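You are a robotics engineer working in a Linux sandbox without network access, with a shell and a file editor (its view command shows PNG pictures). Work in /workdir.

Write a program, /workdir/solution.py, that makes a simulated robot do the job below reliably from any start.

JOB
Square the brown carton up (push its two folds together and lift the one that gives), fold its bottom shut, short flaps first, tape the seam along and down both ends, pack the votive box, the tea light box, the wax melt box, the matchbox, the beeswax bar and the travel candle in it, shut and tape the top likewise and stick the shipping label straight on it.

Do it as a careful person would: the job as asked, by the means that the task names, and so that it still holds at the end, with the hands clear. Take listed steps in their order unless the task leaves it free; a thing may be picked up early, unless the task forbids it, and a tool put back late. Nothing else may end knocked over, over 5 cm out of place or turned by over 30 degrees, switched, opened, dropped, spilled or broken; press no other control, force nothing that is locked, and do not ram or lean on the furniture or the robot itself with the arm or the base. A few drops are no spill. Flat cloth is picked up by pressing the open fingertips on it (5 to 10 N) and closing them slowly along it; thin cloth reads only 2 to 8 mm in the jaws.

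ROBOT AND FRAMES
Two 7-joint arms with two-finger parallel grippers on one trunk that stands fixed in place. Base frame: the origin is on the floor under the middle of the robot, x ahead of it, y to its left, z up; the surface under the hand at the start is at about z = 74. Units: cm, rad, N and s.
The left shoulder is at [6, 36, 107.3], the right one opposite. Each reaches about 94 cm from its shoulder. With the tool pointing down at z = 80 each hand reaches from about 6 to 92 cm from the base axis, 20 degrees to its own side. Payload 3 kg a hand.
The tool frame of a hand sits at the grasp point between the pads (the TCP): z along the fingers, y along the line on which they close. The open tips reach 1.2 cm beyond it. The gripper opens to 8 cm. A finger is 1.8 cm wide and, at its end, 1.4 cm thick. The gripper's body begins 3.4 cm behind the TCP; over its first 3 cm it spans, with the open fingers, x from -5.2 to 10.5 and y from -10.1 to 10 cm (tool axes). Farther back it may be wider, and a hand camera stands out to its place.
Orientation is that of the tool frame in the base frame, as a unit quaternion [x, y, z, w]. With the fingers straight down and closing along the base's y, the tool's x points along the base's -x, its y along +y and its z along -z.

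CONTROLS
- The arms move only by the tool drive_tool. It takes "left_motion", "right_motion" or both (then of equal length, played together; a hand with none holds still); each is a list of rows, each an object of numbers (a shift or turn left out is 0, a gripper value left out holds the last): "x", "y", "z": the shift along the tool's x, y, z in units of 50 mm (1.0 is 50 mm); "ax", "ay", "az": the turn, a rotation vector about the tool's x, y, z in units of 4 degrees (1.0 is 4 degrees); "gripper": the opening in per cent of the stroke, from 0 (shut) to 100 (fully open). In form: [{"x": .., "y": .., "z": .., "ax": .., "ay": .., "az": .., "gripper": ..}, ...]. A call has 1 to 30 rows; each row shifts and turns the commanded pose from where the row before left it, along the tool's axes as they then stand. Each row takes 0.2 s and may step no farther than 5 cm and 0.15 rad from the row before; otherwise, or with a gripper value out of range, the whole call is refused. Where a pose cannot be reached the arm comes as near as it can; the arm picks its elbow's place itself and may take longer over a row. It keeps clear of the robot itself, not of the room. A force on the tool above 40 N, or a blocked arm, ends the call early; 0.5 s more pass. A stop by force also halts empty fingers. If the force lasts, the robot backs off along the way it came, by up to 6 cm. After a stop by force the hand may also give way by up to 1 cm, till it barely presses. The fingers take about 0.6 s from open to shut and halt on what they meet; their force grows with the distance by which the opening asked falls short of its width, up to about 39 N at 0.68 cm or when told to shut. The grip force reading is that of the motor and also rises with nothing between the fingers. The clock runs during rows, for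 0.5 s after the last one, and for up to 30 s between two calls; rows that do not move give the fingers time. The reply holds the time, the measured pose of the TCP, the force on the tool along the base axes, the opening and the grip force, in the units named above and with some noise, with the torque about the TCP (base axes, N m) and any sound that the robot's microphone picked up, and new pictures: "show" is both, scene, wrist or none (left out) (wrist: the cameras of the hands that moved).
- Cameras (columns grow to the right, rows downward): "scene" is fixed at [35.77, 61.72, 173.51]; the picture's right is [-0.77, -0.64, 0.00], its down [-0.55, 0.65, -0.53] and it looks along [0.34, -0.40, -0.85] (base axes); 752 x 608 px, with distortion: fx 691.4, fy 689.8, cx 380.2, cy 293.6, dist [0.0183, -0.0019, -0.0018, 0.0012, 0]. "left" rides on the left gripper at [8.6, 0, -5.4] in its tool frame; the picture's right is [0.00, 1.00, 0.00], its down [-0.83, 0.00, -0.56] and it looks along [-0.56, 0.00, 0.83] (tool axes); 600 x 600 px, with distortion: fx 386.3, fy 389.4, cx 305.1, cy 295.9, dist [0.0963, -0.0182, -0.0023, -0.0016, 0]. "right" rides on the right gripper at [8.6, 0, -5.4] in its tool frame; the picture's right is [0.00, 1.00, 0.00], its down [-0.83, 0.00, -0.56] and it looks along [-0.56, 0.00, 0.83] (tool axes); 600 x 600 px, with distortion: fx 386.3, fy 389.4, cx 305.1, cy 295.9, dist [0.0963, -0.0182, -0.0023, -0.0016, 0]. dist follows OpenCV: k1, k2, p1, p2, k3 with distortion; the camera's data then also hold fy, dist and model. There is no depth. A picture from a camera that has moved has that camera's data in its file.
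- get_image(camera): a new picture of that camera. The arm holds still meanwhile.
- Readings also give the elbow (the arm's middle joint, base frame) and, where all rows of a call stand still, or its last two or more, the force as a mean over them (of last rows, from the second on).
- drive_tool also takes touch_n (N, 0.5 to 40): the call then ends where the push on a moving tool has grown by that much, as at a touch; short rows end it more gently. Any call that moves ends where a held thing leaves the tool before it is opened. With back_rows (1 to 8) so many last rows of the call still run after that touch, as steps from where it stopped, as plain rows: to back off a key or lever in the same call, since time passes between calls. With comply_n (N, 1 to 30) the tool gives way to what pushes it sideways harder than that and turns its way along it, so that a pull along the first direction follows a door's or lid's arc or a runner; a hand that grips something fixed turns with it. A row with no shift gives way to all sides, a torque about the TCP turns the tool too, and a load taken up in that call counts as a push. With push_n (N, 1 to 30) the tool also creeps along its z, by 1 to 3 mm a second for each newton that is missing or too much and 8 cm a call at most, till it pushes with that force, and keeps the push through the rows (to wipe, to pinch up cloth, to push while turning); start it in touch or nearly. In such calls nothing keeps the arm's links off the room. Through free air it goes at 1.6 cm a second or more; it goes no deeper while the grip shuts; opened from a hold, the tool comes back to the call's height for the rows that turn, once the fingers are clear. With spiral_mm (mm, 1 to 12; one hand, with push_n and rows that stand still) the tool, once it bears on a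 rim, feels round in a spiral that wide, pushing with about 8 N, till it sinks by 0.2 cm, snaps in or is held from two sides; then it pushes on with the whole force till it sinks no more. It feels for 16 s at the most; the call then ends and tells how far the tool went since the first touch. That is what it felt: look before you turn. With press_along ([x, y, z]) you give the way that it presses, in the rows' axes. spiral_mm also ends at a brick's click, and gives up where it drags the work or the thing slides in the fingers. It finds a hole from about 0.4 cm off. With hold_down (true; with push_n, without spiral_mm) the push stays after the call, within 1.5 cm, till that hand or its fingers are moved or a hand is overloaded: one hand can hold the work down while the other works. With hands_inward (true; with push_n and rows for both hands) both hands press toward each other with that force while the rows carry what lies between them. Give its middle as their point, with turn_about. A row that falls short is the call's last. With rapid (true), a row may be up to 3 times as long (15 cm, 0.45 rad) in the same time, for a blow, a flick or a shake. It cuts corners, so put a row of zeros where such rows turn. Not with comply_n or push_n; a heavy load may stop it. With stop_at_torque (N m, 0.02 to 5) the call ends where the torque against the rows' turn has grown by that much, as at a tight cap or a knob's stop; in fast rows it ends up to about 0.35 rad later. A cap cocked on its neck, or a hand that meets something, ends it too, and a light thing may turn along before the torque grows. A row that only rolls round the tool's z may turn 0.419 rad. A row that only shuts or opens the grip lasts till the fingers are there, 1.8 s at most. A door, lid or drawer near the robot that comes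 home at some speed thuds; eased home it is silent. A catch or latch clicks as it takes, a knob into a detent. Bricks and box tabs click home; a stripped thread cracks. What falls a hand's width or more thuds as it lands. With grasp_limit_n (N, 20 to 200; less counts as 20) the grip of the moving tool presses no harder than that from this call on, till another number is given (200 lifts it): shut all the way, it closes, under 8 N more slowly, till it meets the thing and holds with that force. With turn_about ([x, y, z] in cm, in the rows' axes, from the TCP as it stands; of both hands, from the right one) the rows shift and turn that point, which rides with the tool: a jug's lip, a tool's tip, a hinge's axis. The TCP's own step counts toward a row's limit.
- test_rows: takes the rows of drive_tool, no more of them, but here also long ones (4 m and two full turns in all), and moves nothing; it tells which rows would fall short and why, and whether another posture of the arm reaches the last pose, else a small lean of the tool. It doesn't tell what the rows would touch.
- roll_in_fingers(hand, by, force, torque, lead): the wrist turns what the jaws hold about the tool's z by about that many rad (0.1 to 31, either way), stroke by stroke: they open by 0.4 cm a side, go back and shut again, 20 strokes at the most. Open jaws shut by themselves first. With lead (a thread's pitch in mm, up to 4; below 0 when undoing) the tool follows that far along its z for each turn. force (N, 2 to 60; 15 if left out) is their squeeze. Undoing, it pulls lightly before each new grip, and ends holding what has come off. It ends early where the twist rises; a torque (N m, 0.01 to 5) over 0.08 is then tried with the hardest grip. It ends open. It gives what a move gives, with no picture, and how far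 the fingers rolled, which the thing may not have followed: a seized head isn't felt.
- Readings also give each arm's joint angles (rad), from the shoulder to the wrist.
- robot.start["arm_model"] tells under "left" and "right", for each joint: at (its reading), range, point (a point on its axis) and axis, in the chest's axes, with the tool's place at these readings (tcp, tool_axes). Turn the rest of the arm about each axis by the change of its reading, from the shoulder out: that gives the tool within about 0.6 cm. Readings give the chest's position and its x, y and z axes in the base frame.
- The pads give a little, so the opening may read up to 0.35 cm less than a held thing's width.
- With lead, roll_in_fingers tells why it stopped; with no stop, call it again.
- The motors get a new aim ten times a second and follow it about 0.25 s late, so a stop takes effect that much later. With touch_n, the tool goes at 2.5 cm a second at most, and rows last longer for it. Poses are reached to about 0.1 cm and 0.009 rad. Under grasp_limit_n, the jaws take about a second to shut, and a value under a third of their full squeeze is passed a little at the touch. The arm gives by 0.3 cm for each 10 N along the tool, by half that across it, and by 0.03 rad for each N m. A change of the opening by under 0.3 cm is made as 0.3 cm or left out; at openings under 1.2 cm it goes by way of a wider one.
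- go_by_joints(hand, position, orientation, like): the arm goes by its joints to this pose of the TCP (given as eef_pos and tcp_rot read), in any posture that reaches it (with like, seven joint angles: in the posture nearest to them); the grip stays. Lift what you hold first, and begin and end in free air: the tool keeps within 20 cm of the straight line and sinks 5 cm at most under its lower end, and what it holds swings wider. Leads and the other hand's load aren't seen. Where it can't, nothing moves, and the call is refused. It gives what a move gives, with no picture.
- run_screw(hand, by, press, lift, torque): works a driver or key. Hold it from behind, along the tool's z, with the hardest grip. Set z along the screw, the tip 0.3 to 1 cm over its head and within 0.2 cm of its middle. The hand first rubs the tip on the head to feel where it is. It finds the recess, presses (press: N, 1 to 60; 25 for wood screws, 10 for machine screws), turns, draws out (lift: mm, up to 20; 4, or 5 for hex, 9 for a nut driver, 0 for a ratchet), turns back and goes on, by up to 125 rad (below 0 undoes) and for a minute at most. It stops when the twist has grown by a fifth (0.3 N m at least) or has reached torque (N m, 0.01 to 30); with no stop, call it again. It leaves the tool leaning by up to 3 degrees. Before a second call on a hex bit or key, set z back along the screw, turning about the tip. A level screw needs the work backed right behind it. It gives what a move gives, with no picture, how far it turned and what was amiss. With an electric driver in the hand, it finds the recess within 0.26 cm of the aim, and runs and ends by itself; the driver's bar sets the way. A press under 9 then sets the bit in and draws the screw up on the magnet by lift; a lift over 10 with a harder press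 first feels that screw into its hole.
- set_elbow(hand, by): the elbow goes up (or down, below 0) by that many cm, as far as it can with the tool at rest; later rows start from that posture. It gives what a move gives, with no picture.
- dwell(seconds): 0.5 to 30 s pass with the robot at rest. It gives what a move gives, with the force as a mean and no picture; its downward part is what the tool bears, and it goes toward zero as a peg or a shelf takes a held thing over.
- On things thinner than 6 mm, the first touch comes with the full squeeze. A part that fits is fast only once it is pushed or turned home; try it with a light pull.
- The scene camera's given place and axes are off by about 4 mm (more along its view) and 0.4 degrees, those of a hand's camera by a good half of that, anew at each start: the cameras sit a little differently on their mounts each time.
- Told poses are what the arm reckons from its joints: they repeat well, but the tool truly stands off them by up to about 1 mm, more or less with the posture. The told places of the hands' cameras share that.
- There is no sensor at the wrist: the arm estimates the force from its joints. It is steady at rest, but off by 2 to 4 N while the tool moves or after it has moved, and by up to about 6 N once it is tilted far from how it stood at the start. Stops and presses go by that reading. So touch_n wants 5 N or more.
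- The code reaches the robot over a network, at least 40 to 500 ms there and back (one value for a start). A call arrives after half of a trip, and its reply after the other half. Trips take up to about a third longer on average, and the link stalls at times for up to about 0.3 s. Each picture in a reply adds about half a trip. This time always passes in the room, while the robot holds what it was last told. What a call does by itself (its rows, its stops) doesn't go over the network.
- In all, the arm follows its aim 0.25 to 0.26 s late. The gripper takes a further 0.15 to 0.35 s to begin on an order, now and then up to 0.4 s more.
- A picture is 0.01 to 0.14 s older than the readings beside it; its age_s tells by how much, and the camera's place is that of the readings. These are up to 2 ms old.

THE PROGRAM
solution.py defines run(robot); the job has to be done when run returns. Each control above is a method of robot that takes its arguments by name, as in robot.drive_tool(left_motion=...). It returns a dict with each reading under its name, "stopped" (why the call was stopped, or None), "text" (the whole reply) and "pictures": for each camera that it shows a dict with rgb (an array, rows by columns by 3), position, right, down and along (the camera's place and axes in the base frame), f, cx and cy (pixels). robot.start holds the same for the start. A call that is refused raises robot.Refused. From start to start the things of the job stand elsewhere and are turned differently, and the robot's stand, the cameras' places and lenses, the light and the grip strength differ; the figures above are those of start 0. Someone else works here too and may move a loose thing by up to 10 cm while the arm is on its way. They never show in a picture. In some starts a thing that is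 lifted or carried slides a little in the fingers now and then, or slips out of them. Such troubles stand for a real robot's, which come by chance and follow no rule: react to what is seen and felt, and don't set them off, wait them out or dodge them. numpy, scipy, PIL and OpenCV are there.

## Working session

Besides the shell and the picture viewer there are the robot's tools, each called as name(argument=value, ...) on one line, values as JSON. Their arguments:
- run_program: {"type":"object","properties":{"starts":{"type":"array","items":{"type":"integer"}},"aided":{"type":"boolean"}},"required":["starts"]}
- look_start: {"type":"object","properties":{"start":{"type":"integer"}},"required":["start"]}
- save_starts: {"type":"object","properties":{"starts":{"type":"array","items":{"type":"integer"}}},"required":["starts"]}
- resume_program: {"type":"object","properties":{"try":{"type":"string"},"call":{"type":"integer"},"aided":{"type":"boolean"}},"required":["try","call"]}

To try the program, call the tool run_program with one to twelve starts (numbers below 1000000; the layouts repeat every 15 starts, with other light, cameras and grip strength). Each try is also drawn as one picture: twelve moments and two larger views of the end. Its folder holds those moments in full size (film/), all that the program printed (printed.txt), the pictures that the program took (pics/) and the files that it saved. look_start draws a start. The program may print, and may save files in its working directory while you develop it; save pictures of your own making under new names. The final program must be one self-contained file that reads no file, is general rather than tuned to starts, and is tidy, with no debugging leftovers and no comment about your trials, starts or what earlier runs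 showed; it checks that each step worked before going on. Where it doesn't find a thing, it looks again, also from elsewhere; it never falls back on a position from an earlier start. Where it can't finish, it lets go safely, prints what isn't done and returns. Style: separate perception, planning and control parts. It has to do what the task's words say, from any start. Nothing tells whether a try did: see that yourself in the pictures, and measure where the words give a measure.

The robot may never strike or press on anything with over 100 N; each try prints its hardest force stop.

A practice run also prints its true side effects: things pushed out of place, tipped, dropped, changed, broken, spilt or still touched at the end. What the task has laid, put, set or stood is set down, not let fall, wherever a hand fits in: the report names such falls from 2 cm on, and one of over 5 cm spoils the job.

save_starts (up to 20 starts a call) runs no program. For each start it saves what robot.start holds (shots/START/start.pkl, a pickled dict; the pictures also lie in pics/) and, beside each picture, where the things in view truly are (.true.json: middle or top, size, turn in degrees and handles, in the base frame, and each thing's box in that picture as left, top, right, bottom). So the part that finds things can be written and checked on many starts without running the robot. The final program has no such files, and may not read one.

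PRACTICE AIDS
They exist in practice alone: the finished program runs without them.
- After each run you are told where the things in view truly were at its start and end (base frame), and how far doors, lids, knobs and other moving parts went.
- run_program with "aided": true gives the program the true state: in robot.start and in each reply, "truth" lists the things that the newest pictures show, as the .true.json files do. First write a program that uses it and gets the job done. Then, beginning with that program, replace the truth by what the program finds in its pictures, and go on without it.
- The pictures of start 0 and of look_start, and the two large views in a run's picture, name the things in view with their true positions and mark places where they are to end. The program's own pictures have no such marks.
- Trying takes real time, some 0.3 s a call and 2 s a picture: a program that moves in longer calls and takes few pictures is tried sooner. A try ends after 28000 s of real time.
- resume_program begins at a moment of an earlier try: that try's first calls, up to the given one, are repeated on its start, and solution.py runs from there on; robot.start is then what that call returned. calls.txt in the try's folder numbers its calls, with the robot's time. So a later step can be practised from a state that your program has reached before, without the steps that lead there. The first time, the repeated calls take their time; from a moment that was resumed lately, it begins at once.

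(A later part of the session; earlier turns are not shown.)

```bash
cd /workdir; sed -n 341,660p dev/d_control.py
```

```text
def hold_seam(arms, top):
    """Hold down long flaps that already lie shut."""
    e1, e2, _ = top.R.T
    hold = Pose.placing([0, 0, TIP], top.at(-2, 0, 0.2), rot(e2, -29) @ tool_axes(-Z, -e1), 8)
    arms.swing({LEFT: [hold.shifted(15 * Z), hold.shifted(3 * Z)]})
    arms.move(LEFT, hold, step=0.7)
    arms.press(LEFT, [arms.aim[LEFT]] * 8, 25, -Z, hold_down=True)


def hold_left_flap(arms, top):
    """Take the left hand off the seam and hold the carton down beside it."""
    e1, e2, _ = top.R.T
    side = Pose.placing([0.9, 0, TIP], top.at(0, 6.3, 0), rot(e1, -35) @ tool_axes(-Z, e2), 8)
    lifted = arms.aim[LEFT].shifted(4 * Z)
    arms.move(LEFT, lifted, step=0.7)
    arms.travel({LEFT: [lifted.shifted(14 * e2 + 2 * Z), side.shifted(10 * e2 + 6 * Z), side.shifted(3 * Z)]})
    arms.move(LEFT, side.shifted(0.2 * Z), step=0.7)
    arms.press(LEFT, [arms.aim[LEFT]] * 8, 22, -Z, hold_down=True)


def renew_hold(arms):
    """An overload of either hand ends the left hand's push on the carton."""
    if arms.force(LEFT)[2] < 14:
        say("renew")  #D
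        arms.press(LEFT, [arms.aim[LEFT]] * 8, 23, -Z, hold_down=True)


class Taping:
    """One strip from the gun in the right hand: up the far wall, along the seam toward the robot, down the near wall.

    The gun rips as tape pays out and snaps as it is cut. It twists in the jaws if pressed hard, so its pressure is
    set by how far the hand is told into the card, and it passes both corners with room to spare.
    """

    END, TAIL = LONG / 2 + CARD, 5.0
    START = END + ROLLER_RADIUS + 2.5, -TAIL - 0.2, 87

    def __init__(self, arms, top):
        self.arms, self.top, self.grip, self.handle, self.attached = arms, top, GUN_GRASP, arms.jaw(RIGHT), False
        self.e1, self.e2, self.free = top.R[:, 0], top.R[:, 1], 0.0

    def gun(self, along, height, slope, twist=0):
        """The hand that has the roller at a place, or presses it toward the robot from there by a twist of the jaws."""
        hand = gun_frame(self.top.at(along, 0, height), -self.e1, slope) * self.grip
        return hand.turned(self.e2, twist, hand.p)

    def roller(self):
        return self.top.local((self.arms.pose(RIGHT) * self.grip.inverse()).p)

    def twisting(self):
        """The torque with which the far wall pushes the roller back."""
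        return self.free - self.arms.torque(RIGHT) @ self.e2

    def roll(self, *stations, **options):
        """Take the roller through places as for `gun`; gives whether tape paid out on the way."""
        self.arms.move(RIGHT, *[self.gun(*station) for station in stations], **options)
        return self.listen(*stations[-1][3:])

    def listen(self, twist=0):
        tlog(self, "")  #D
        sounds = [sound for sound in self.arms.heard() if sound in ("rip", "snap")]
        self.attached = sounds[-1] == "rip" if sounds else self.attached
        if abs(self.arms.jaw(RIGHT) - self.handle) > 0.3 + twist / 20:
            raise Failed("the gun has turned in the fingers")
        return "rip" in sounds

    def approach(self):
        """Raise the gun about its heavy head, which would sag in the fingers if lifted level, and carry it low to the far wall."""
        arms, start = self.arms, self.gun(*self.START)
        low = carried_low(Pose(start.p - 4 * self.e2, rot(self.e1, -40) @ start.R), self.grip, 1.0)
        arms.move(RIGHT, *gun_turn(arms.aim[RIGHT], low.R, self.grip, 0.3), step=2.5, turn=5)
        arms.travel({RIGHT: [beside(self.top, low), low, start]}, step=2.5)

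    def allow_for(self, slide):
        """Go on with the gun as it now sits in the fingers, unless that is too far off."""
        if abs(slide[0]) > 1.5 or abs(slide[3]) > 10:
            raise Failed("the gun has slid in the fingers")
        if abs(slide[0]) > 0.5 or abs(slide[3]) > 2.5:
            self.grip = gun_grip(slide)
            self.arms.travel({RIGHT: [self.gun(*self.START)]}, step=1.5)

    def finish(self):
        self.along_seam()
        self.down_near_wall()
        self.cut()

    def up_far_wall(self):
        arms, wall, low = self.arms, self.END + ROLLER_RADIUS, -self.TAIL - 0.2
        self.roll((wall + 1.2, low, 87), step=0.7)
        self.free = arms.torque(RIGHT) @ self.e2
        for along in sweep(wall + 1.2, wall - 2.4, 0.3):
            if self.roll((along, low, 87)) or self.twisting() > 0.3:
                break
        else:
            raise Failed("the roller does not meet the far wall")
        say("|touch")  #D
        # Jaws bear more the farther they are twisted on the handle, which makes up for a weak grip.
        along, least = along - 1.0, np.clip(1.1 * (30 - arms.grip_force(RIGHT)), 0, 12)
        for twist in (least, least + 2, least + 4):
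            self.roll((along, low + 0.3 + (twist - least) / 12, 87, twist), step=0.3, turn=1.5)
            if self.attached:
                break
        if not self.roll((along, -0.7, 87, twist), (along, -0.1, 87), (along, ROLLER_RADIUS + 0.8, 87), step=0.5, turn=2):
            raise Failed("no tape was laid on the far wall")

    def along_seam(self):
        say("|top")  #D
        # The gun may have slid down in the jaws on its way up the wall.
        for clearance in (0.8, 1.6, 2.4, 3.2, 4.0):
            self.arms.move(RIGHT, self.gun(self.END - 0.7, ROLLER_RADIUS + clearance, 87), step=0.4)
            say(f"c{self.twisting():.1f}", end=" ")  #D
            if self.twisting() < 0.45:
                break
        else:
            raise Failed("the roller is caught on the far corner")
        self.arms.follow({RIGHT: [self.gun(self.END - 0.9, ROLLER_RADIUS - 0.3, 87)]}, step=0.3, touch_n=12)
        self.listen()
        for along, slope in ((self.END - 1.2, 87), (self.END - 2.0, 88), (5, 95)):
            self.roll((along, self.roller()[2] - 0.3, slope), step=0.6)
        # The roller now bears on the top, whose height is known: that tells where the handle really sits in the jaws.
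        self.grip = self.grip.shifted((ROLLER_RADIUS - 0.05 - self.roller()[2]) * X)
        hold_left_flap(self.arms, self.top)
        height = ROLLER_RADIUS - 0.4
        if not self.roll((0, height, 80), (-5, height, 80), (1 - self.END, height, 70), step=0.6):
            raise Failed("no tape was laid along the seam")

    def down_near_wall(self):
        say("|near")  #D
        arms, clear, height = self.arms, -self.END - ROLLER_RADIUS - 1.0, ROLLER_RADIUS - 0.2
        self.roll((-self.END - 0.4, height, 68), (clear, height, 65), step=0.4)
        self.roll(*[(clear, 0.2, slope) for slope in sweep(65, 0, 5)], (clear, -0.5, 0))
        for firmer in (0.15, 0.45, 0.75):
            free = arms.force(RIGHT) @ self.e1  #D
            arms.follow({RIGHT: [self.gun(clear + 2.6, -1.5, 0)]}, step=0.12, touch_n=9)
            self.listen()
            say(f"P{free - arms.force(RIGHT) @ self.e1:.0f}", end=" ")  #D
            if self.roller()[2] > -0.3:
                raise Failed("the roller is caught on the near corner")
            pressed = arms.aim[RIGHT].shifted(firmer * self.e1)
            arms.move(RIGHT, pressed.shifted(-0.4 * Z), pressed.shifted((-self.TAIL - self.roller()[2]) * Z), step=0.5)
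            say(f"P{free - arms.force(RIGHT) @ self.e1:.0f}", end=" ")  #D
            if self.listen():
                return
            self.roll((clear, -self.TAIL, 0), (clear, -0.5, 0), step=1)
        raise Failed("no tape was laid on the near wall")

    def cut(self):
        """Tip the gun about its roller till the blade crosses the taut tape."""
        say("|cut")  #D
        arms = self.arms
        axle = (arms.aim[RIGHT] * self.grip.inverse()).p
        for turn in (30, 10, 10, 5, 5, 5, 5, 5):
            if not self.attached:
                break
            arms.move(RIGHT, *[arms.aim[RIGHT].turned(self.e2, angle, axle).shifted(-angle / 200 * Z) for angle in sweep(0, turn, 3)])
            self.listen()
        if self.attached:
            raise Failed("the tape was not cut")
        arms.shift(RIGHT, -4 * self.e1, step=0.8)
        arms.forget_aim(RIGHT)


def take_gun(arms, grasp):
    arms.move(RIGHT, grasp.shifted(4 * Z), grasp, step=1.5)
    arms.set_jaw(RIGHT, 0)
    if not 1.7 < arms.jaw(RIGHT) < 2.7:
        raise Failed("the fingers did not close on the gun's handle")


def return_gun(arms, place, grip, top):
    """Carry the gun round the right side of the carton to just over its place."""
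    way = gun_turn(gun_grasp(place, grip), arms.aim[RIGHT].R, grip, 4.5)
    arms.travel({RIGHT: [beside(top, arms.aim[RIGHT].shifted(Z)), *way[::-1]]}, step=2.5, turn=5)


def slide_gun(arms, way):
    """Press the open fingertips on the gun's roll and take it along over the table."""
    arms.swing({RIGHT: [way[0].backed(22), way[0].backed(3)]})
    arms.follow({RIGHT: [way[0].shifted(-0.5 * Z)]}, step=0.3, touch_n=9)
    if arms.pose(RIGHT).p[2] > way[0].p[2] + 1:
        raise Failed("the fingers did not come down on the gun's roll")
    arms.press(RIGHT, [arms.aim[RIGHT]] * 8, 20, -Z)
    for first in range(1, len(way), 9):
        arms.press(RIGHT, [pose.at_height(arms.aim[RIGHT].p[2]) for pose in way[first:first + 9]], 20, -Z, step=0.8, turn=3)
    arms.shift(RIGHT, 6 * Z, step=1.5)


def lay_gun_down(arms, grasp):
    arms.move(RIGHT, grasp.shifted(2.5 * Z), step=1)
    arms.follow({RIGHT: [grasp.shifted(-0.3 * Z)]}, step=0.3, touch_n=10)
    say(f"gun{arms.pose(RIGHT).p[2] - grasp.p[2]:.1f}")  #D
    arms.set_jaw(RIGHT, 6)
    arms.shift(RIGHT, 8 * Z)


def turn_over(arms, carton, station, confirm):
    """Clamp the long walls and roll the carton onto its taped bottom.

    Fingertips hold only where they lie nearly flat on the wall; a hand that is pitched down more merely backs it.
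    """
    depth, half = 8.4, SHORT / 2 + CARD
    start, end = carton.top.shifted(-(depth + 0.15) * Z), station.shifted((depth - 0.1) * Z)

    def hands(axle, roll, left_pitch, right_pitch, play=-0.6):
        e1, e2, upper = axle.R[:, 0], axle.R[:, 1], 0.9 * Z
        left, right = tool_axes(-e2, Z), rot(e2, roll) @ tool_axes(e2, -Z)
        return {hand: Pose.placing(upper @ R + [0, 0, TIP], axle.p + SIDE[hand] * (half + play) * e2 + upper, rot(e1, SIDE[hand] * pitch) @ R, jaw)
                for hand, R, pitch, jaw in ((LEFT, left, left_pitch, 0), (RIGHT, right, right_pitch, 8))}

    def ways(*stages):
        return {hand: [hands(*stage)[hand] for stage in stages] for hand in HANDS}

    for hand in HANDS:
        arms.jump(hand, Pose(start.at(-2, 23 * SIDE[hand], 24), DOWN if hand == LEFT else tool_axes(-Z, -Y)))
    arms.travel({hand: [pose.shifted(14 * Z), pose.shifted(5 * Z)] for hand, pose in hands(start, 0, 8, 42, 4).items()})
    confirm()
    arms.travel(ways((start, 0, 8, 42, 3)))
    arms.drive(ways((start, 0, 8, 42)), step=0.5)
    up, over = start.at_height(TABLE + 23), end.at_height(TABLE + 23)
    arms.drive(ways((up, 0, 8, 42)), step=1.5)
    arms.drive(ways(*[(up, 0, 8, pitch) for pitch in sweep(42, 0, 4)], *[(up, 0, pitch, 0) for pitch in sweep(8, 25, 4)]))
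    arms.drive(ways(*[(between(up, over, roll / 180), roll, 25, 0) for roll in sweep(0, 180, 5)], (over, 180, 25, 4), (over, 180, 25, 9)))
    arms.drive(ways((end.shifted(2 * Z), 180, 25, 9)), step=1.5)
    arms.drive(ways((end, 180, 25, 9)), step=0.4)
    arms.drive(ways((end, 180, 25, 9, 3)), step=0.6)
    arms.drive(ways((end.shifted(26 * Z), 180, 25, 25, 12)))


def flare_long_flaps(arms, carton, confirm):
    """Bend the long flaps far out, so that they stay clear of the hand that packs."""
    rim, (e1, e2, _) = carton.rim, carton.rim.R.T
    first = {LEFT: -carton.flaps[LEFT_FLAP] - 10, RIGHT: -carton.flaps[RIGHT_FLAP] - 10}

    def touch(hand, bend):
        side = SIDE[hand]
        R = rot(e1, -side * 15) @ tool_axes(-Z, side * e2)
        return on_flap(rim.at(0, side * (SHORT / 2 + CARD), 0), side * e2, R, max(bend, first[hand]), 6)

    ready = {hand: touch(hand, first[hand]) for hand in HANDS}
    arms.swing({hand: [pose.shifted(12 * Z + 8 * SIDE[hand] * e2), pose.shifted(5 * Z)] for hand, pose in ready.items()})
    confirm()
    arms.drive({hand: [pose] for hand, pose in ready.items()}, step=1.5)
    arms.drive({hand: [touch(hand, bend) for bend in (*sweep(min(first.values()), 115, 5), *sweep(115, 50, 6))] for hand in HANDS})
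    arms.drive({hand: [arms.aim[hand].shifted(10 * Z)] for hand in HANDS})


def holds(arms, name):
    return arms.jaw(LEFT) > min(SIZE[name]) - 0.5 and arms.grip_force(LEFT) > 5


def grasp_good(arms, name, grasp):
    """Close on the good from the hover, and lift it off the table."""
    arms.move(LEFT, grasp.backed(5), step=1.5)
    why = arms.follow({LEFT: [grasp]}, step=0.5, touch_n=10)
    if why and arms.aim[LEFT].apart(grasp, 3) > 0.7:
        raise Stopped(why)
    arms.set_jaw(LEFT, 0, grasp_limit_n=20)
    if not holds(arms, name) or arms.jaw(LEFT) > grasp.jaw - 0.5:
        raise Failed(f"the fingers did not close on the {name}")
    arms.shift(LEFT, 3 * Z + unit(SHOULDER[LEFT] - grasp.p), step=1)


def set_down(arms, name, goal, feel=True):
    """Lower the held good till it bears on what is under it, and let it go."""
    arms.travel({LEFT: [goal.at_height(min(arms.aim[LEFT].p[2], goal.p[2] + 4.5))]}, step=2)
    if not holds(arms, name):
        raise Failed(f"the {name} slipped out of the fingers")
    if not arms.follow({LEFT: [goal.shifted(0.5 * Z)]}, step=0.4, touch_n=10) and feel:
        arms.follow({LEFT: [goal.shifted(-0.8 * Z)]}, step=0.12, touch_n=7)
    if arms.pose(LEFT).p[2] > goal.p[2] + 1.2:
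        say(f"high{arms.pose(LEFT).p[2] - goal.p[2]:.1f}")  #D
        arms.press(LEFT, [arms.aim[LEFT]] * 12, 14, -Z)
    say(f"{name[:3]}{arms.pose(LEFT).p[2] - goal.p[2]:.1f}")  #D
    arms.set_jaw(LEFT, arms.jaw(LEFT) + 1.5)


def push_aside(arms, floor):
    """Push the box just set down to the right wall, where the hand has no room to set it."""
    R = arms.aim[LEFT].R
    start, end = Pose(floor.at(0, 5.0, 4.2), R), Pose(floor.at(0, 1.2, 4.2), R)
    arms.shift(LEFT, 3.7 * Z, step=1)
    arms.move(LEFT, start.shifted(2.5 * Z).opened(0), start, step=1)
    arms.move(LEFT, end, step=0.5)
    arms.shift(LEFT, floor.R[:, 1] + Z, step=1)


def take_label(arms, label):
    """Pinch the label's free end and peel it off the feeder."""
    forward, pinch = label.R[:, 0], label_pinch(label)
    arms.travel({RIGHT: [pinch.shifted(-5 * forward - 0.5 * Z)]})
    arms.move(RIGHT, pinch.shifted(-0.5 * Z), pinch, step=1)
    arms.set_jaw(RIGHT, 0)
    rep(arms, "label")  #D
    arms.shift(RIGHT, -2 * forward + 2 * Z, step=0.4)
    arms.shift(RIGHT, -5 * forward + 14 * Z, step=1)


def stick_label(arms, place, lowest):
    """Set the label's far end on the carton, lay it down toward the robot, and slide the finger out from under it."""
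    e1, first = place.R[:, 0], laying_pose(place, 58)
    arms.travel({RIGHT: [first.shifted(6 * Z).opened(0), first.shifted(Z)]}, step=2.5)
    arms.move(RIGHT, first, step=0.4)
    arms.move(RIGHT, *[laying_pose(place, slope) for slope in (*sweep(58, 30, 3), *sweep(30, lowest, 1.5), 14.5)])
    arms.move(RIGHT, *[arms.aim[RIGHT].shifted(0.25 * Z).opened(1.6)] * 2)
    arms.shift(RIGHT, -4.5 * e1, step=0.3)
    arms.shift(RIGHT, -3 * e1 + 8 * Z, step=1)


def smooth_label(arms, label):
    """Stroke the label down from end to end with the shut fingertips."""
    e1 = label.R[:, 0]
    start = Pose.placing([0.9, 0, TIP], label.at(LABEL_LENGTH / 2 - 1.5, -1, 0), rot(e1, 20) @ label_axes(e1, 90), 0)
    arms.travel({RIGHT: [start.shifted(8 * Z), start.shifted(0.6 * Z)]})
    arms.press(RIGHT, [arms.aim[RIGHT]] * 6, 8, -Z)
    arms.press(RIGHT, [arms.aim[RIGHT].shifted((3 - LABEL_LENGTH) * e1)], 8, -Z, step=0.4)
    arms.shift(RIGHT, 6 * Z, step=1.5)
```

```bash
cd /workdir; sed -n 1,270p dev/e_job.py
```

```text
from d_control import *  #D
from b_see import *  #D


# ======================================================================================================================
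# The job: look, plan, act, and check each step
# ======================================================================================================================

GOODS_LOOKS = [((56, 44, 120), (72, 44)), ((58, 22, 116), (78, 22)), ((58, 62, 116), (76, 60)),
               ((70, 46, 114), (78, 36)), ((44, 36, 114), (62, 36)), ((58, 12, 118), (72, -4))]
CARTON_LOOKS = [((54, 14, 122), (72, 7)), ((52, 28, 120), (70, 18)), ((58, 6, 118), (74, -4))]
TOOL_LOOKS = [((56, -26, 120), (74, -26)), ((60, -42, 114), (78, -38)), ((58, -12, 116), (76, -18)), ((48, -34, 114), (68, -30)),
              ((78, -18, 108), (80, 10))]
# Where the cameras go, ahead of a known carton and to its side, when it stands free and when the left hand is on it.
FREE_LOOKS, HELD_LOOKS = ((-20, 22), (-24, 19), (-8, 28)), ((-4, 30), (4, 28), (-10, 32))


class Job:
    """What is known of the table, and the steps that change it."""

    def __init__(self, robot):
        self.arms = Arms(robot)
        self.white, self.goods, self.packed = {}, {}, []
        self.carton = self.gun = self.gun_place = self.gun_seat = self.gun_slid = self.feeder = self.station = self.table_end = None
        self.held = self.load = self.put_back = None
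        self.taped = self.carton_disturbed = False

    # Looking ----------------------------------------------------------------------------------------------------------

    def view(self, hand):
        reply = self.arms.picture(hand)
        view = View(reply, hand, self.white.get(hand))
        self.white[hand] = view.white
        keep(reply, hand, view)  #D
        return view

    def look(self, hand, eye, target):
        self.arms.rise(106, [hand])
        self.arms.jump(hand, eye_pose(eye, (*target, TABLE)[:3]))
        return self.view(hand)

    def park(self, hand):
        self.arms.rise(106, [hand])
        self.arms.jump(hand, PARK[hand])

    def gun_parts(self):
        return [self.gun.carry(part) for part in GUN_PARTS] if self.gun else []

    def loose_parts(self):
        return self.gun_parts() + [pose.carry(good_shape(name)) for name, pose in self.goods.items()]

    def held_parts(self):
        return [self.arms.pose(LEFT).carry(self.load)] if self.held else []

    def lookalikes(self):
        """What has a colour like that of card, or hides it."""
        return self.gun_parts()[1:2] + self.held_parts() + [pose.carry(good_shape(name)) for name, pose in self.goods.items() if name in (CANDLE, BEESWAX)]

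    def note_goods(self, view):
        """Update the places of the goods that this view shows, and give their names. One in another's place is mistaken for it."""
        names = [name for name in SLOTS if name not in self.packed and name != self.held]
        found = find_goods(view, names, self.gun_parts() + self.carton_cover() + self.held_parts())
        unseen = [pose for name, pose in self.goods.items() if name not in found]
        found = {name: pose for name, pose in found.items() if all(np.linalg.norm(pose.p - other.p) > 2.8 for other in unseen)}
        self.goods.update(found)
        return set(found)

    def carton_cover(self):
        return self.carton.parts() if isinstance(self.carton, StandingCarton) else []

    def find_goods(self, names):
        missing = set(names)
        for eye, target in GOODS_LOOKS:
            missing -= self.note_goods(self.look(LEFT, eye, target))
            if not missing:
                return
        for name in missing:
            self.goods.pop(name, None)
        raise Failed(f"the {' and the '.join(sorted(missing))} cannot be found")

    def find_gun(self):
        for eye, target in TOOL_LOOKS:
            gun, quality = fit_gun(self.look(RIGHT, eye, target), self.gun, self.carton_cover())
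            cmp_flat("red tape gun", gun, quality)  #D
            if quality > 0.55:
                self.gun = gun
                return
        raise Failed("the tape gun cannot be found")

    def find_label(self):
        for eye, target in TOOL_LOOKS:
            label, quality = fit_label(self.look(RIGHT, eye, target))
            cmp_flat("shipping label", label, quality)  #D
            if quality > 0.8:
                return label
        raise Failed("the label cannot be found")

    def find_carton(self, guess, offsets=FREE_LOOKS, hands=HANDS):
        """Fit the carton to views from both sides, and from other places if it does not fit."""
        standing = isinstance(guess, StandingCarton)
        middle = guess.rim.p if standing else guess.middle
        for x, y in offsets:
            eyes = {hand: (max(middle[0] + x, 40), np.clip(middle[1], 0, 16) + SIDE[hand] * y, max(middle[2] + 23, 112)) for hand in hands}
            views = [self.look(hand, eye, middle - 3 * Z) for hand, eye in eyes.items()]
            carton, quality = (fit_standing_carton(views, guess, self.lookalikes()) if standing
                               else fit_lying_carton(views, guess, self.lookalikes()))
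            cmp_carton(carton, quality, views)  #D
            if quality > 0.5 and carton.values[0] > TABLE_EDGE:
                self.carton, self.carton_disturbed, self.taped = carton, False, standing and seam_taped(views, carton.top)
                return carton
        raise Failed("the carton is not where or as it should be")

    def confirm_carton(self, hands=HANDS):
        """From just above the carton: has anybody moved it since it was looked at?"""
        share = agreement([self.view(hand) for hand in hands], self.carton.parts(), self.lookalikes())
        if share < 0.8: say(f"confirm {share:.2f}")  #D
        if share < 0.2:
            raise Failed("the carton has moved")

    # Trying again -----------------------------------------------------------------------------------------------------

    def let_go(self, hands=HANDS):
        """Put back what is held, and take the hands clear."""
        arms, put_back, self.put_back = self.arms, self.put_back, None
        for hand in hands:
            arms.forget_aim(hand)
        try:
            if put_back:
                put_back()
        except Failed as why:
            print(f"Could not put it back: {why}")
            failed(self)  #D
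        self.held = None
        for hand in hands:
            if arms.aim[hand].p[2] < 105:
                arms.set_jaw(hand, min(arms.jaw(hand) + 1.5, 8))
                arms.follow({hand: [arms.aim[hand].backed(4)]}, step=1)
        with contextlib.suppress(Stopped):
            arms.rise(108, hands)

    def persist(self, step, *arguments, tries=3, hands=HANDS):
        """Do a step that begins by looking and ends by checking, anew where it fails."""
        for _ in range(tries - 1):
            try:
                return step(*arguments)
            except Failed as why:
                print(f"Trying again: {why}")
                failed(self)  #D
                self.let_go(hands)
        return step(*arguments)

    # The goods --------------------------------------------------------------------------------------------------------

    def free_level(self):
        """The height above which nothing on the left half of the table is in the way."""
        return max(np.vstack(self.carton.parts())[:, 2].max(), TABLE + SIZE[VOTIVE][2]) + 2.5

    def check_goods(self, *needed):
        """From close by: are the goods where they were seen?"""
        before = dict(self.goods)
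        seen = self.note_goods(self.view(LEFT))
        for name in needed: cmp_flat(name, self.goods[name] if name in seen else None, 0)  #D
        if set(needed) - seen or any(np.linalg.norm(self.goods[n].p - before[n].p) > 2.2 for n in seen & set(before)):
            raise Failed("the goods are not where they were seen")

    def pick(self, name, grip):
        """Hover over the good, look at it once more, and take it."""
        arms, good = self.arms, self.goods[name]
        hover = (good * grip).backed(8).opened(8)
        high = hover.at_height(max(hover.p[2], self.free_level() + 4, 90))
        high = high.shifted(max(0, 2 - spare_reach(LEFT, high)) * unit(SHOULDER[LEFT] - high.p))
        arms.rise(high.p[2], [LEFT])
        arms.swing({LEFT: [high, hover]})
        self.check_goods(name)
        turn = 0 if name == CANDLE else wrap(self.goods[name].yaw - good.yaw, 90 if name == VOTIVE else 180)
        self.goods[name] = Pose.level(*self.goods[name].p, good.yaw + turn)
        grasp = self.goods[name] * grip
        self.held, self.load, self.put_back = name, grip.local(good_shape(name)), lambda: self.drop_off(grasp.opened(None))
        grasp_good(arms, name, grasp)

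    def carry(self, goal):
        self.arms.travel({LEFT: carrying_way(self.arms.aim[LEFT], goal, self.load, self.free_level())}, step=3, turn=6)

    def drop_off(self, grasp):
        """Take the good that is in the fingers back to where it stood."""
        if holds(self.arms, self.held):
            if np.linalg.norm((self.arms.aim[LEFT].p - grasp.p)[:2]) > 4:
                self.carry(grasp)
            set_down(self.arms, self.held, grasp)

    def move_good(self, name, grip, place):
        self.pick(name, grip)
        goal = (place * grip).opened(None)
        self.carry(goal)
        self.check_goods()
        set_down(self.arms, name, goal)
        self.held, self.put_back, self.goods[name] = None, None, place
        self.arms.move(LEFT, self.arms.aim[LEFT].backed(6), step=1.5)

    def packing_obstacles(self):
        return cloud(self.carton_cover() or StandingCarton(True, *self.station.p[:2], 0, 90, 0, -58, 0, -58).parts())

    def plan_fetch(self, awkward):
        """The move of one good that brings those named nearer to being ready for packing."""
        present, reserved = cloud(self.carton.parts() + self.gun_parts()), self.packing_obstacles()
        if not self.carton_cover():
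            brace = [brace_pose(self.carton).carry(box(*corners)) for corners in hand_boxes(0)[:3]]
            reserved = np.vstack([reserved, cloud(self.carton.shifted(4 * self.carton.across).parts() + brace)])
        return plan_fetch(awkward, self.goods, present, reserved, self.table_end)

    def lay_out_goods(self):
        """While the carton is still flat, fetch the goods that the hand could not get at once it stands."""
        for _ in range(8):
            hidden = hidden_goods(self.goods, self.packing_obstacles())
            fetch = hidden and self.plan_fetch(hidden)
            if not fetch:
                return
            try:
                self.move_good(*fetch)
            except Failed as why:
                print(f"Trying again: {why}")
                failed(self)  #D
                self.let_go()
            self.find_goods(SLOTS)

    def make_room(self, carton, lane):
        """Fetch the goods away that stand where the left hand is to brace the carton."""
        for name in list(self.goods):
            fetch = brace_room(carton, lane, goods_cloud({name: self.goods[name]})) < 0.1 and self.plan_fetch([name])
            if fetch:
                say(f"room {name}")  #D
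                self.move_good(*fetch)
                self.park(LEFT)

    def ready_grip(self, name):
        """The grip that takes the good for packing, once it or its neighbours have been moved to allow one."""
        for _ in range(5):
            self.find_goods([name])
            merit, grip = packing_grip(name, self.goods[name], np.vstack([self.packing_obstacles(), goods_cloud(self.goods, name)]))
            if merit > 0:
                return grip
            fetch = self.plan_fetch([name])
            if not fetch:
                break
            self.move_good(*fetch)
        raise Failed(f"there is no way to take the {name}")

    def pack_good(self, name):
        arms = self.arms
        if self.carton_disturbed:
            self.find_carton(self.carton)
            self.park(RIGHT)
        self.pick(name, self.ready_grip(name))
        goal = (slot_pose(self.carton, name) * grip_on(name, *SLOTS[name][2:])).opened(None)
        try:
            self.carry(goal)
            self.confirm_carton([LEFT])
            set_down(arms, name, goal, feel=name != TEA)
        except Failed as why:
            failed(self)  #D
            arms.forget_aim(LEFT)
            self.carton_disturbed, lost = True, "left the tool" in str(why) or not holds(arms, name)
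            if not lost or np.linalg.norm((arms.aim[LEFT].p - goal.p)[:2]) > 3:
                raise
            print(f"The {name} has slipped into the carton: {why}")
        self.held, self.put_back = None, None
        self.packed.append(name)
        del self.goods[name]
        if name == TEA:
            self.carton_disturbed = True
```

```bash
cd /workdir; sed -n 271,520p dev/e_job.py; cat dev/x_drop.py; cat dev/build.py
```

```text
            push_aside(arms, self.carton.floor)
        arms.shift(LEFT, 4 * Z, step=1)
        arms.rise(101, [LEFT])
        see_packed(self, name)  #D

    def pack(self):
        self.persist(self.flare)
        self.park(RIGHT)
        for name in SLOTS:
            self.persist(self.pack_good, name, tries=4)

    # The carton -------------------------------------------------------------------------------------------------------

    def survey(self):
        self.find_gun()
        self.gun_place, self.feeder = self.gun, self.find_label().carry(FEEDER)
        self.park(RIGHT)
        self.table_end = find_table_end(self.look(LEFT, *GOODS_LOOKS[0]))
        self.find_goods(SLOTS)
        self.table_end = max(self.table_end, *(good.p[1] + 3 for good in self.goods.values()))
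        say(f"end {self.table_end:.1f}")  #D
        for eye, target in CARTON_LOOKS:
            view = self.look(LEFT, eye, target)
            guess = find_flat_carton(view)
            carton, quality = fit_lying_carton([view], guess, self.lookalikes(), flat=True) if guess else (None, 0.0)
            cmp_carton(carton, quality, [view]) if guess else None  #D
            if quality > 0.6:
                self.carton, self.station = carton, plan_station(self.gun, cloud(self.gun_parts()))
                return
        raise Failed("the carton cannot be found")

    def open_up(self):
        carton = self.find_carton(self.carton)
        for _ in range(2):
            if carton.skew < 6 and plan_lane(carton, cloud(self.loose_parts()))[1] < 0.7:
                by = plan_drag(carton, cloud(self.loose_parts()))
                say(f"drag {by[:2]}")  #D
                drag_flat_carton(self.arms, carton, by)
                carton = self.find_carton(carton.shifted(by))
        if carton.skew < 25:
            lane = plan_lane(carton, cloud(self.loose_parts()))[2]
            by = plan_opening_shift(carton, lane, cloud(self.loose_parts()))
            self.make_room(carton.shifted(by, 35), lane)
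            self.arms.swing({hand: [pose.shifted(22 * Z), pose.shifted(12 * Z)] for hand, pose in fold_fingers(carton, lane).items()})
            self.confirm_carton()
            open_folds(self.arms, carton, fold_fingers(carton, lane), by)
            if self.find_carton(carton.shifted(by, 38)).skew < 25:
                raise Failed("the carton did not open")

    def square(self):
        if self.carton.skew < 25:
            self.persist(self.open_up)
        elif self.find_carton(self.carton).skew < 25:
            raise Failed("the carton has fallen flat")
        if self.carton.skew < 70:
            lane = plan_creasing_lane(self.carton, cloud(self.loose_parts()))
            self.make_room(self.carton, lane)
            set_creases(self.arms, self.carton, lane, self.confirm_carton)
            if self.find_carton(self.carton.shifted(0, 83)).skew < 70:
                raise Failed("the carton does not stay square")

    def stand(self):
        if isinstance(self.carton, LyingCarton):
            carton, self.station = self.find_carton(self.carton), plan_station(self.gun, cloud(self.loose_parts()))
            self.park(LEFT)
            stand_up(self.arms, carton, self.station, self.confirm_carton)
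            self.carton = StandingCarton(False, *self.station.p[:2], 0, carton.skew, 0, 0, 0, 0)
        self.find_carton(self.carton)

    def shut(self):
        """Shut the upper end, which the left hand then holds down."""
        carton = self.find_carton(self.carton)
        long = carton.flaps[[LEFT_FLAP, RIGHT_FLAP]]
        if min(long) > 72:
            return hold_seam(self.arms, carton.top)
        if max(long) < 20:
            fold_short_flaps(self.arms, carton, self.confirm_carton)
            carton = self.find_carton(carton.with_flaps(78, long.mean()))
            if min(carton.flaps[[FAR_FLAP, NEAR_FLAP]]) < 45:
                raise Failed("a short flap did not stay down")
        shut_long_flaps(self.arms, carton, self.confirm_carton)
        carton = self.find_carton(carton.with_flaps(90, 90), HELD_LOOKS, [RIGHT])
        if min(carton.flaps[[LEFT_FLAP, RIGHT_FLAP]]) < 70:
            raise Failed("a long flap is not shut")

    def refit_gun(self, view):
        gun, quality = fit_gun(view, self.gun, self.carton_cover())
        cmp_flat("red tape gun", gun, quality)  #D
        if quality < 0.5 or gun.apart(self.gun) > 2.5:
            raise Failed("the tape gun is not where it was seen")
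        self.gun = gun

    def tidy_gun(self, leeway=4):
        """See to it that the gun lies at its place, or within `leeway` of it and ready to be taken."""
        left_hand = [self.arms.pose(LEFT).carry(box(*corners)) for corners in hand_boxes(8)]
        obstacles = np.vstack([cloud([*self.carton.parts(), self.feeder, BACK_OF_TABLE, *left_hand]), goods_cloud(self.goods)])
        for _ in range(6):
            self.find_gun()
            off, (x, y, _) = self.gun.apart(self.gun_place), self.gun.p
            if off < 3 or off < leeway and judge_grip(gun_grasp(self.gun).opened(6), obstacles, RIGHT) > 0:
                return
            self.refit_gun(self.look(RIGHT, (min(x, 77), min(y - 22, -18), 108), self.gun.p))
            way = sliding_way(plan_slide(self.gun, self.gun_place, obstacles), obstacles)
            say(f"stray {self.gun.p[0]:.0f},{self.gun.p[1]:.0f},{self.gun.yaw:.0f} n{len(way)}")  #D
            if len(way) < 2:
                raise Failed("the tape gun lies out of reach")
            slide_gun(self.arms, way)
            self.gun = way[-1] * way[0].inverse() * self.gun
        raise Failed("the tape gun does not get back to its place")

    def pick_gun(self):
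        self.tidy_gun(9)
        grasp = gun_grasp(self.gun).opened(8)
        self.arms.swing({RIGHT: [grasp.shifted(28 * Z), grasp.shifted(13 * Z)]})
        self.refit_gun(self.view(RIGHT))
        take_gun(self.arms, gun_grasp(self.gun).opened(6))
        self.gun_seat = fit_gun_seat(self.view(RIGHT), self.arms.pose(RIGHT))[0]
        self.gun_slid, self.put_back = np.zeros(4), self.put_gun_back

    def gun_slide(self):
        """How far the gun has slid and turned in the fingers since it was taken. Turned far, its handle covers the lens."""
        if self.arms.jaw(RIGHT) < 1.5:
            raise Failed("the gun has slipped out of the fingers")
        seat, quality = fit_gun_seat(self.view(RIGHT), self.arms.pose(RIGHT), self.gun_seat)
        self.gun_slid = seat - self.gun_seat if quality > 0.7 else np.r_[self.gun_slid[:3], -25]
        if abs(self.gun_slid[0]) > 0.5 or abs(self.gun_slid[3]) > 2: say(f"slide{self.gun_slid[0]:.1f},{self.gun_slid[3]:.0f}q{quality:.1f}")  #D
        return self.gun_slid

    def put_gun_back(self):
        return_gun(self.arms, self.gun_place, gun_grip(self.gun_slide()), self.carton.top)
        lay_gun_down(self.arms, gun_grasp(self.gun_place, gun_grip(self.gun_slide() * [1, 1, 1, 0])))
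        self.gun, self.put_back = self.gun_place, None

    def start_tape(self):
        """Bring the gun to the far wall, held about as it was taken, and tape up that wall."""
        if self.carton_disturbed:
            self.find_carton(self.carton, HELD_LOOKS, [RIGHT])
        self.pick_gun()
        renew_hold(self.arms)
        self.carton_disturbed, taping = True, Taping(self.arms, self.carton.top)
        taping.approach()
        taping.allow_for(self.gun_slide())
        taping.up_far_wall()
        return taping

    def shut_and_tape(self):
        self.shut()
        self.persist(self.start_tape, tries=5, hands=[RIGHT]).finish()
        try:
            self.put_gun_back()
        except Failed as why:
            print(f"Trying again: {why}")
            failed(self)  #D
            self.let_go([RIGHT])
        self.arms.shift(LEFT, 4 * Z, step=1)
        if min(self.find_carton(self.carton).flaps[[LEFT_FLAP, RIGHT_FLAP]]) < 72 or not self.taped:
            raise Failed("the tape does not hold the flaps")

    def turn_upright(self):
        if not self.carton.upright:
            self.station = plan_station(self.gun, cloud(self.loose_parts()))
            turn_over(self.arms, self.find_carton(self.carton), self.station, self.confirm_carton)
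            self.carton = StandingCarton(True, *self.station.p[:2], 0, 90, 0, 0, 0, 0)
        self.find_carton(self.carton)
        if self.taped:
            self.carton = StandingCarton(False, *self.carton.values[:4], 90, 90, 90, 90)
            raise Failed("the carton still stands bottom up")

    def flare(self):
        carton = self.find_carton(self.carton)
        flare_long_flaps(self.arms, carton, self.confirm_carton)
        if max(self.find_carton(carton.with_flaps(0, -58)).flaps[[LEFT_FLAP, RIGHT_FLAP]]) > -40:
            raise Failed("the long flaps do not stay out of the way")

    def pick_label(self, place):
        arms, label = self.arms, self.find_label()
        pinch = label_pinch(label)
        hover = pinch.shifted(17 * Z - 8 * label.R[:, 0])
        for posture in LABEL_POSTURES:
            arms.jump(RIGHT, hover, posture)
            if arms.reaches(RIGHT, [pinch.shifted(-5 * label.R[:, 0]), pinch, hover, laying_pose(place, 58), laying_pose(place, 14)]):
                break
        seen, quality = fit_label(self.view(RIGHT))
        cmp_flat("shipping label", seen, quality)  #D
        if quality < 0.6 or seen.apart(label) > 2.5:
            raise Failed("the label is not where it was seen")
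        take_label(arms, between(label, seen, 0.5))

    def put_label_on(self):
        arms, top = self.arms, self.find_carton(self.carton).top
        place = top * LABEL_PLACE
        arms.swing({LEFT: [Pose(top.at(0, 14, 16), tool_axes(-Z, top.R[:, 1]), 8)]})
        hold_left_flap(arms, top)
        self.pick_label(place)
        renew_hold(arms)
        self.view(RIGHT)  #D
        for lowest, shift in ((14, 0), (12, 0.6), (11.5, -0.3)):
            stick_label(arms, place.shifted(shift * top.R[:, 1]), lowest)
            stuck, quality = fit_label(self.view(RIGHT), place.p[2])
            if quality > 0.5 and stuck.apart(place) < 6:
                break
            print("Trying again: the label has stayed on the finger")
        else:
            raise Failed("the label does not come off the finger")
        smooth_label(arms, between(place, stuck, 0.5))
        arms.shift(LEFT, 4 * Z, step=1)
        self.park(LEFT)

    def check_label(self):
        place = self.find_carton(self.carton).top * LABEL_PLACE
        for eye in (place.at(-14, -8, 28), place.at(-6, -16, 28), place.at(-18, 2, 30)):
            stuck, quality = fit_label(self.look(RIGHT, eye, place.p), place.p[2])
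            cmp_flat("shipping label", stuck, quality); say(f"label off {place.local(stuck.p).round(1)} {stuck.yaw - place.yaw:.1f}" if stuck else "")  #D
            if quality > 0.6 and stuck.apart(place) < 3:
                return
        raise Failed("the label does not lie straight on the carton")


def run(robot):
    job = Job(robot)
    steps = [("find the things", job.survey, 2),
             ("lay the goods out", job.lay_out_goods, 2),
             ("square the carton up", job.square, 3),
             ("stand it bottom up", job.stand, 3),
             ("shut and tape the bottom", job.shut_and_tape, 3),
             ("put the tape gun aside", job.tidy_gun, 3),
             ("turn the carton over", job.turn_upright, 3),
             ("pack the goods", job.pack, 1),
             ("shut and tape the top", job.shut_and_tape, 3),
             ("stick the label on", job.put_label_on, 3),
             ("get the label straight", job.check_label, 1),
             ("put the tape gun back", job.tidy_gun, 3)]
    steps = restore(job, steps)  #D
    for done, (what, step, tries) in enumerate(steps):
        if stage(job, what): return  #D
        try:
            job.persist(step, tries=tries)
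        except Failed as why:
            failed(job)  #D
            print(f"Stopped: {why}. Not done: {'; '.join(what for what, _, _ in steps[done:])}.")
            job.let_go()
            return
    job.park(RIGHT)
    print("The carton is packed, taped and labelled.")
DROPS=DBG.get('drops',[])
def approach(self):
    arms, start = self.arms, self.gun(*self.START)
    low = carried_low(Pose(start.p - 4 * self.e2, rot(self.e1, -40) @ start.R), self.grip, 1.0)
    way=[arms.aim[RIGHT], beside(self.top, low), low, start]
    f=DROPS.pop(0); k=int(f)
    arms.move(RIGHT,*way[:k+1],between(way[k],way[k+1],f-k),step=2.5,turn=5)
    say(f"\nDROP {f} {arms.aim[RIGHT].p.round()}")
    arms.set_jaw(RIGHT,4.5); arms.call('dwell',seconds=1); arms.set_jaw(RIGHT,0)
    raise Failed('dropped')
def run(robot):
    job=Job(robot); restore(job,[(pickle.load(open('/workdir/runs/%s/what%d.pkl'%DBG['resume'],'rb')),)])
    DBG['calls']=0; real=Taping.approach; Taping.approach=approach
    job.shut()
    for _ in range(len(DROPS)+2):
        if not DROPS: break
        try: job.start_tape()
        except Failed as why: say('F '+str(why)[:60]); job.let_go([RIGHT])
    Taping.approach=real; job.shut=lambda: None
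    job.shut_and_tape()
"""build.py [final] [key=value ...] -> /workdir/solution.py"""
import sys,re,os
os.chdir('/workdir/dev'); final='final' in sys.argv; out=[]
for f in ['a_core','b_see','c_plan']+([] if final else ['dbg2'])+['d_control','e_job']:
    L=[l for l in open(f+'.py').read().split('\n') if not (l.endswith('#D') and (final or l.startswith('from ')))]
    out.append('\n'.join(L).strip('\n'))
s='\n\n\n'.join(out)+'\n'
if not final: s+=''.join(f"DBG[{a.split('=')[0]!r}] = {a.split('=',1)[1]}\n" for a in sys.argv[1:])
open('/workdir/solution.py','w').write(s); compile(s,'solution','exec'); print(len(s.split('\n')),'lines')
```

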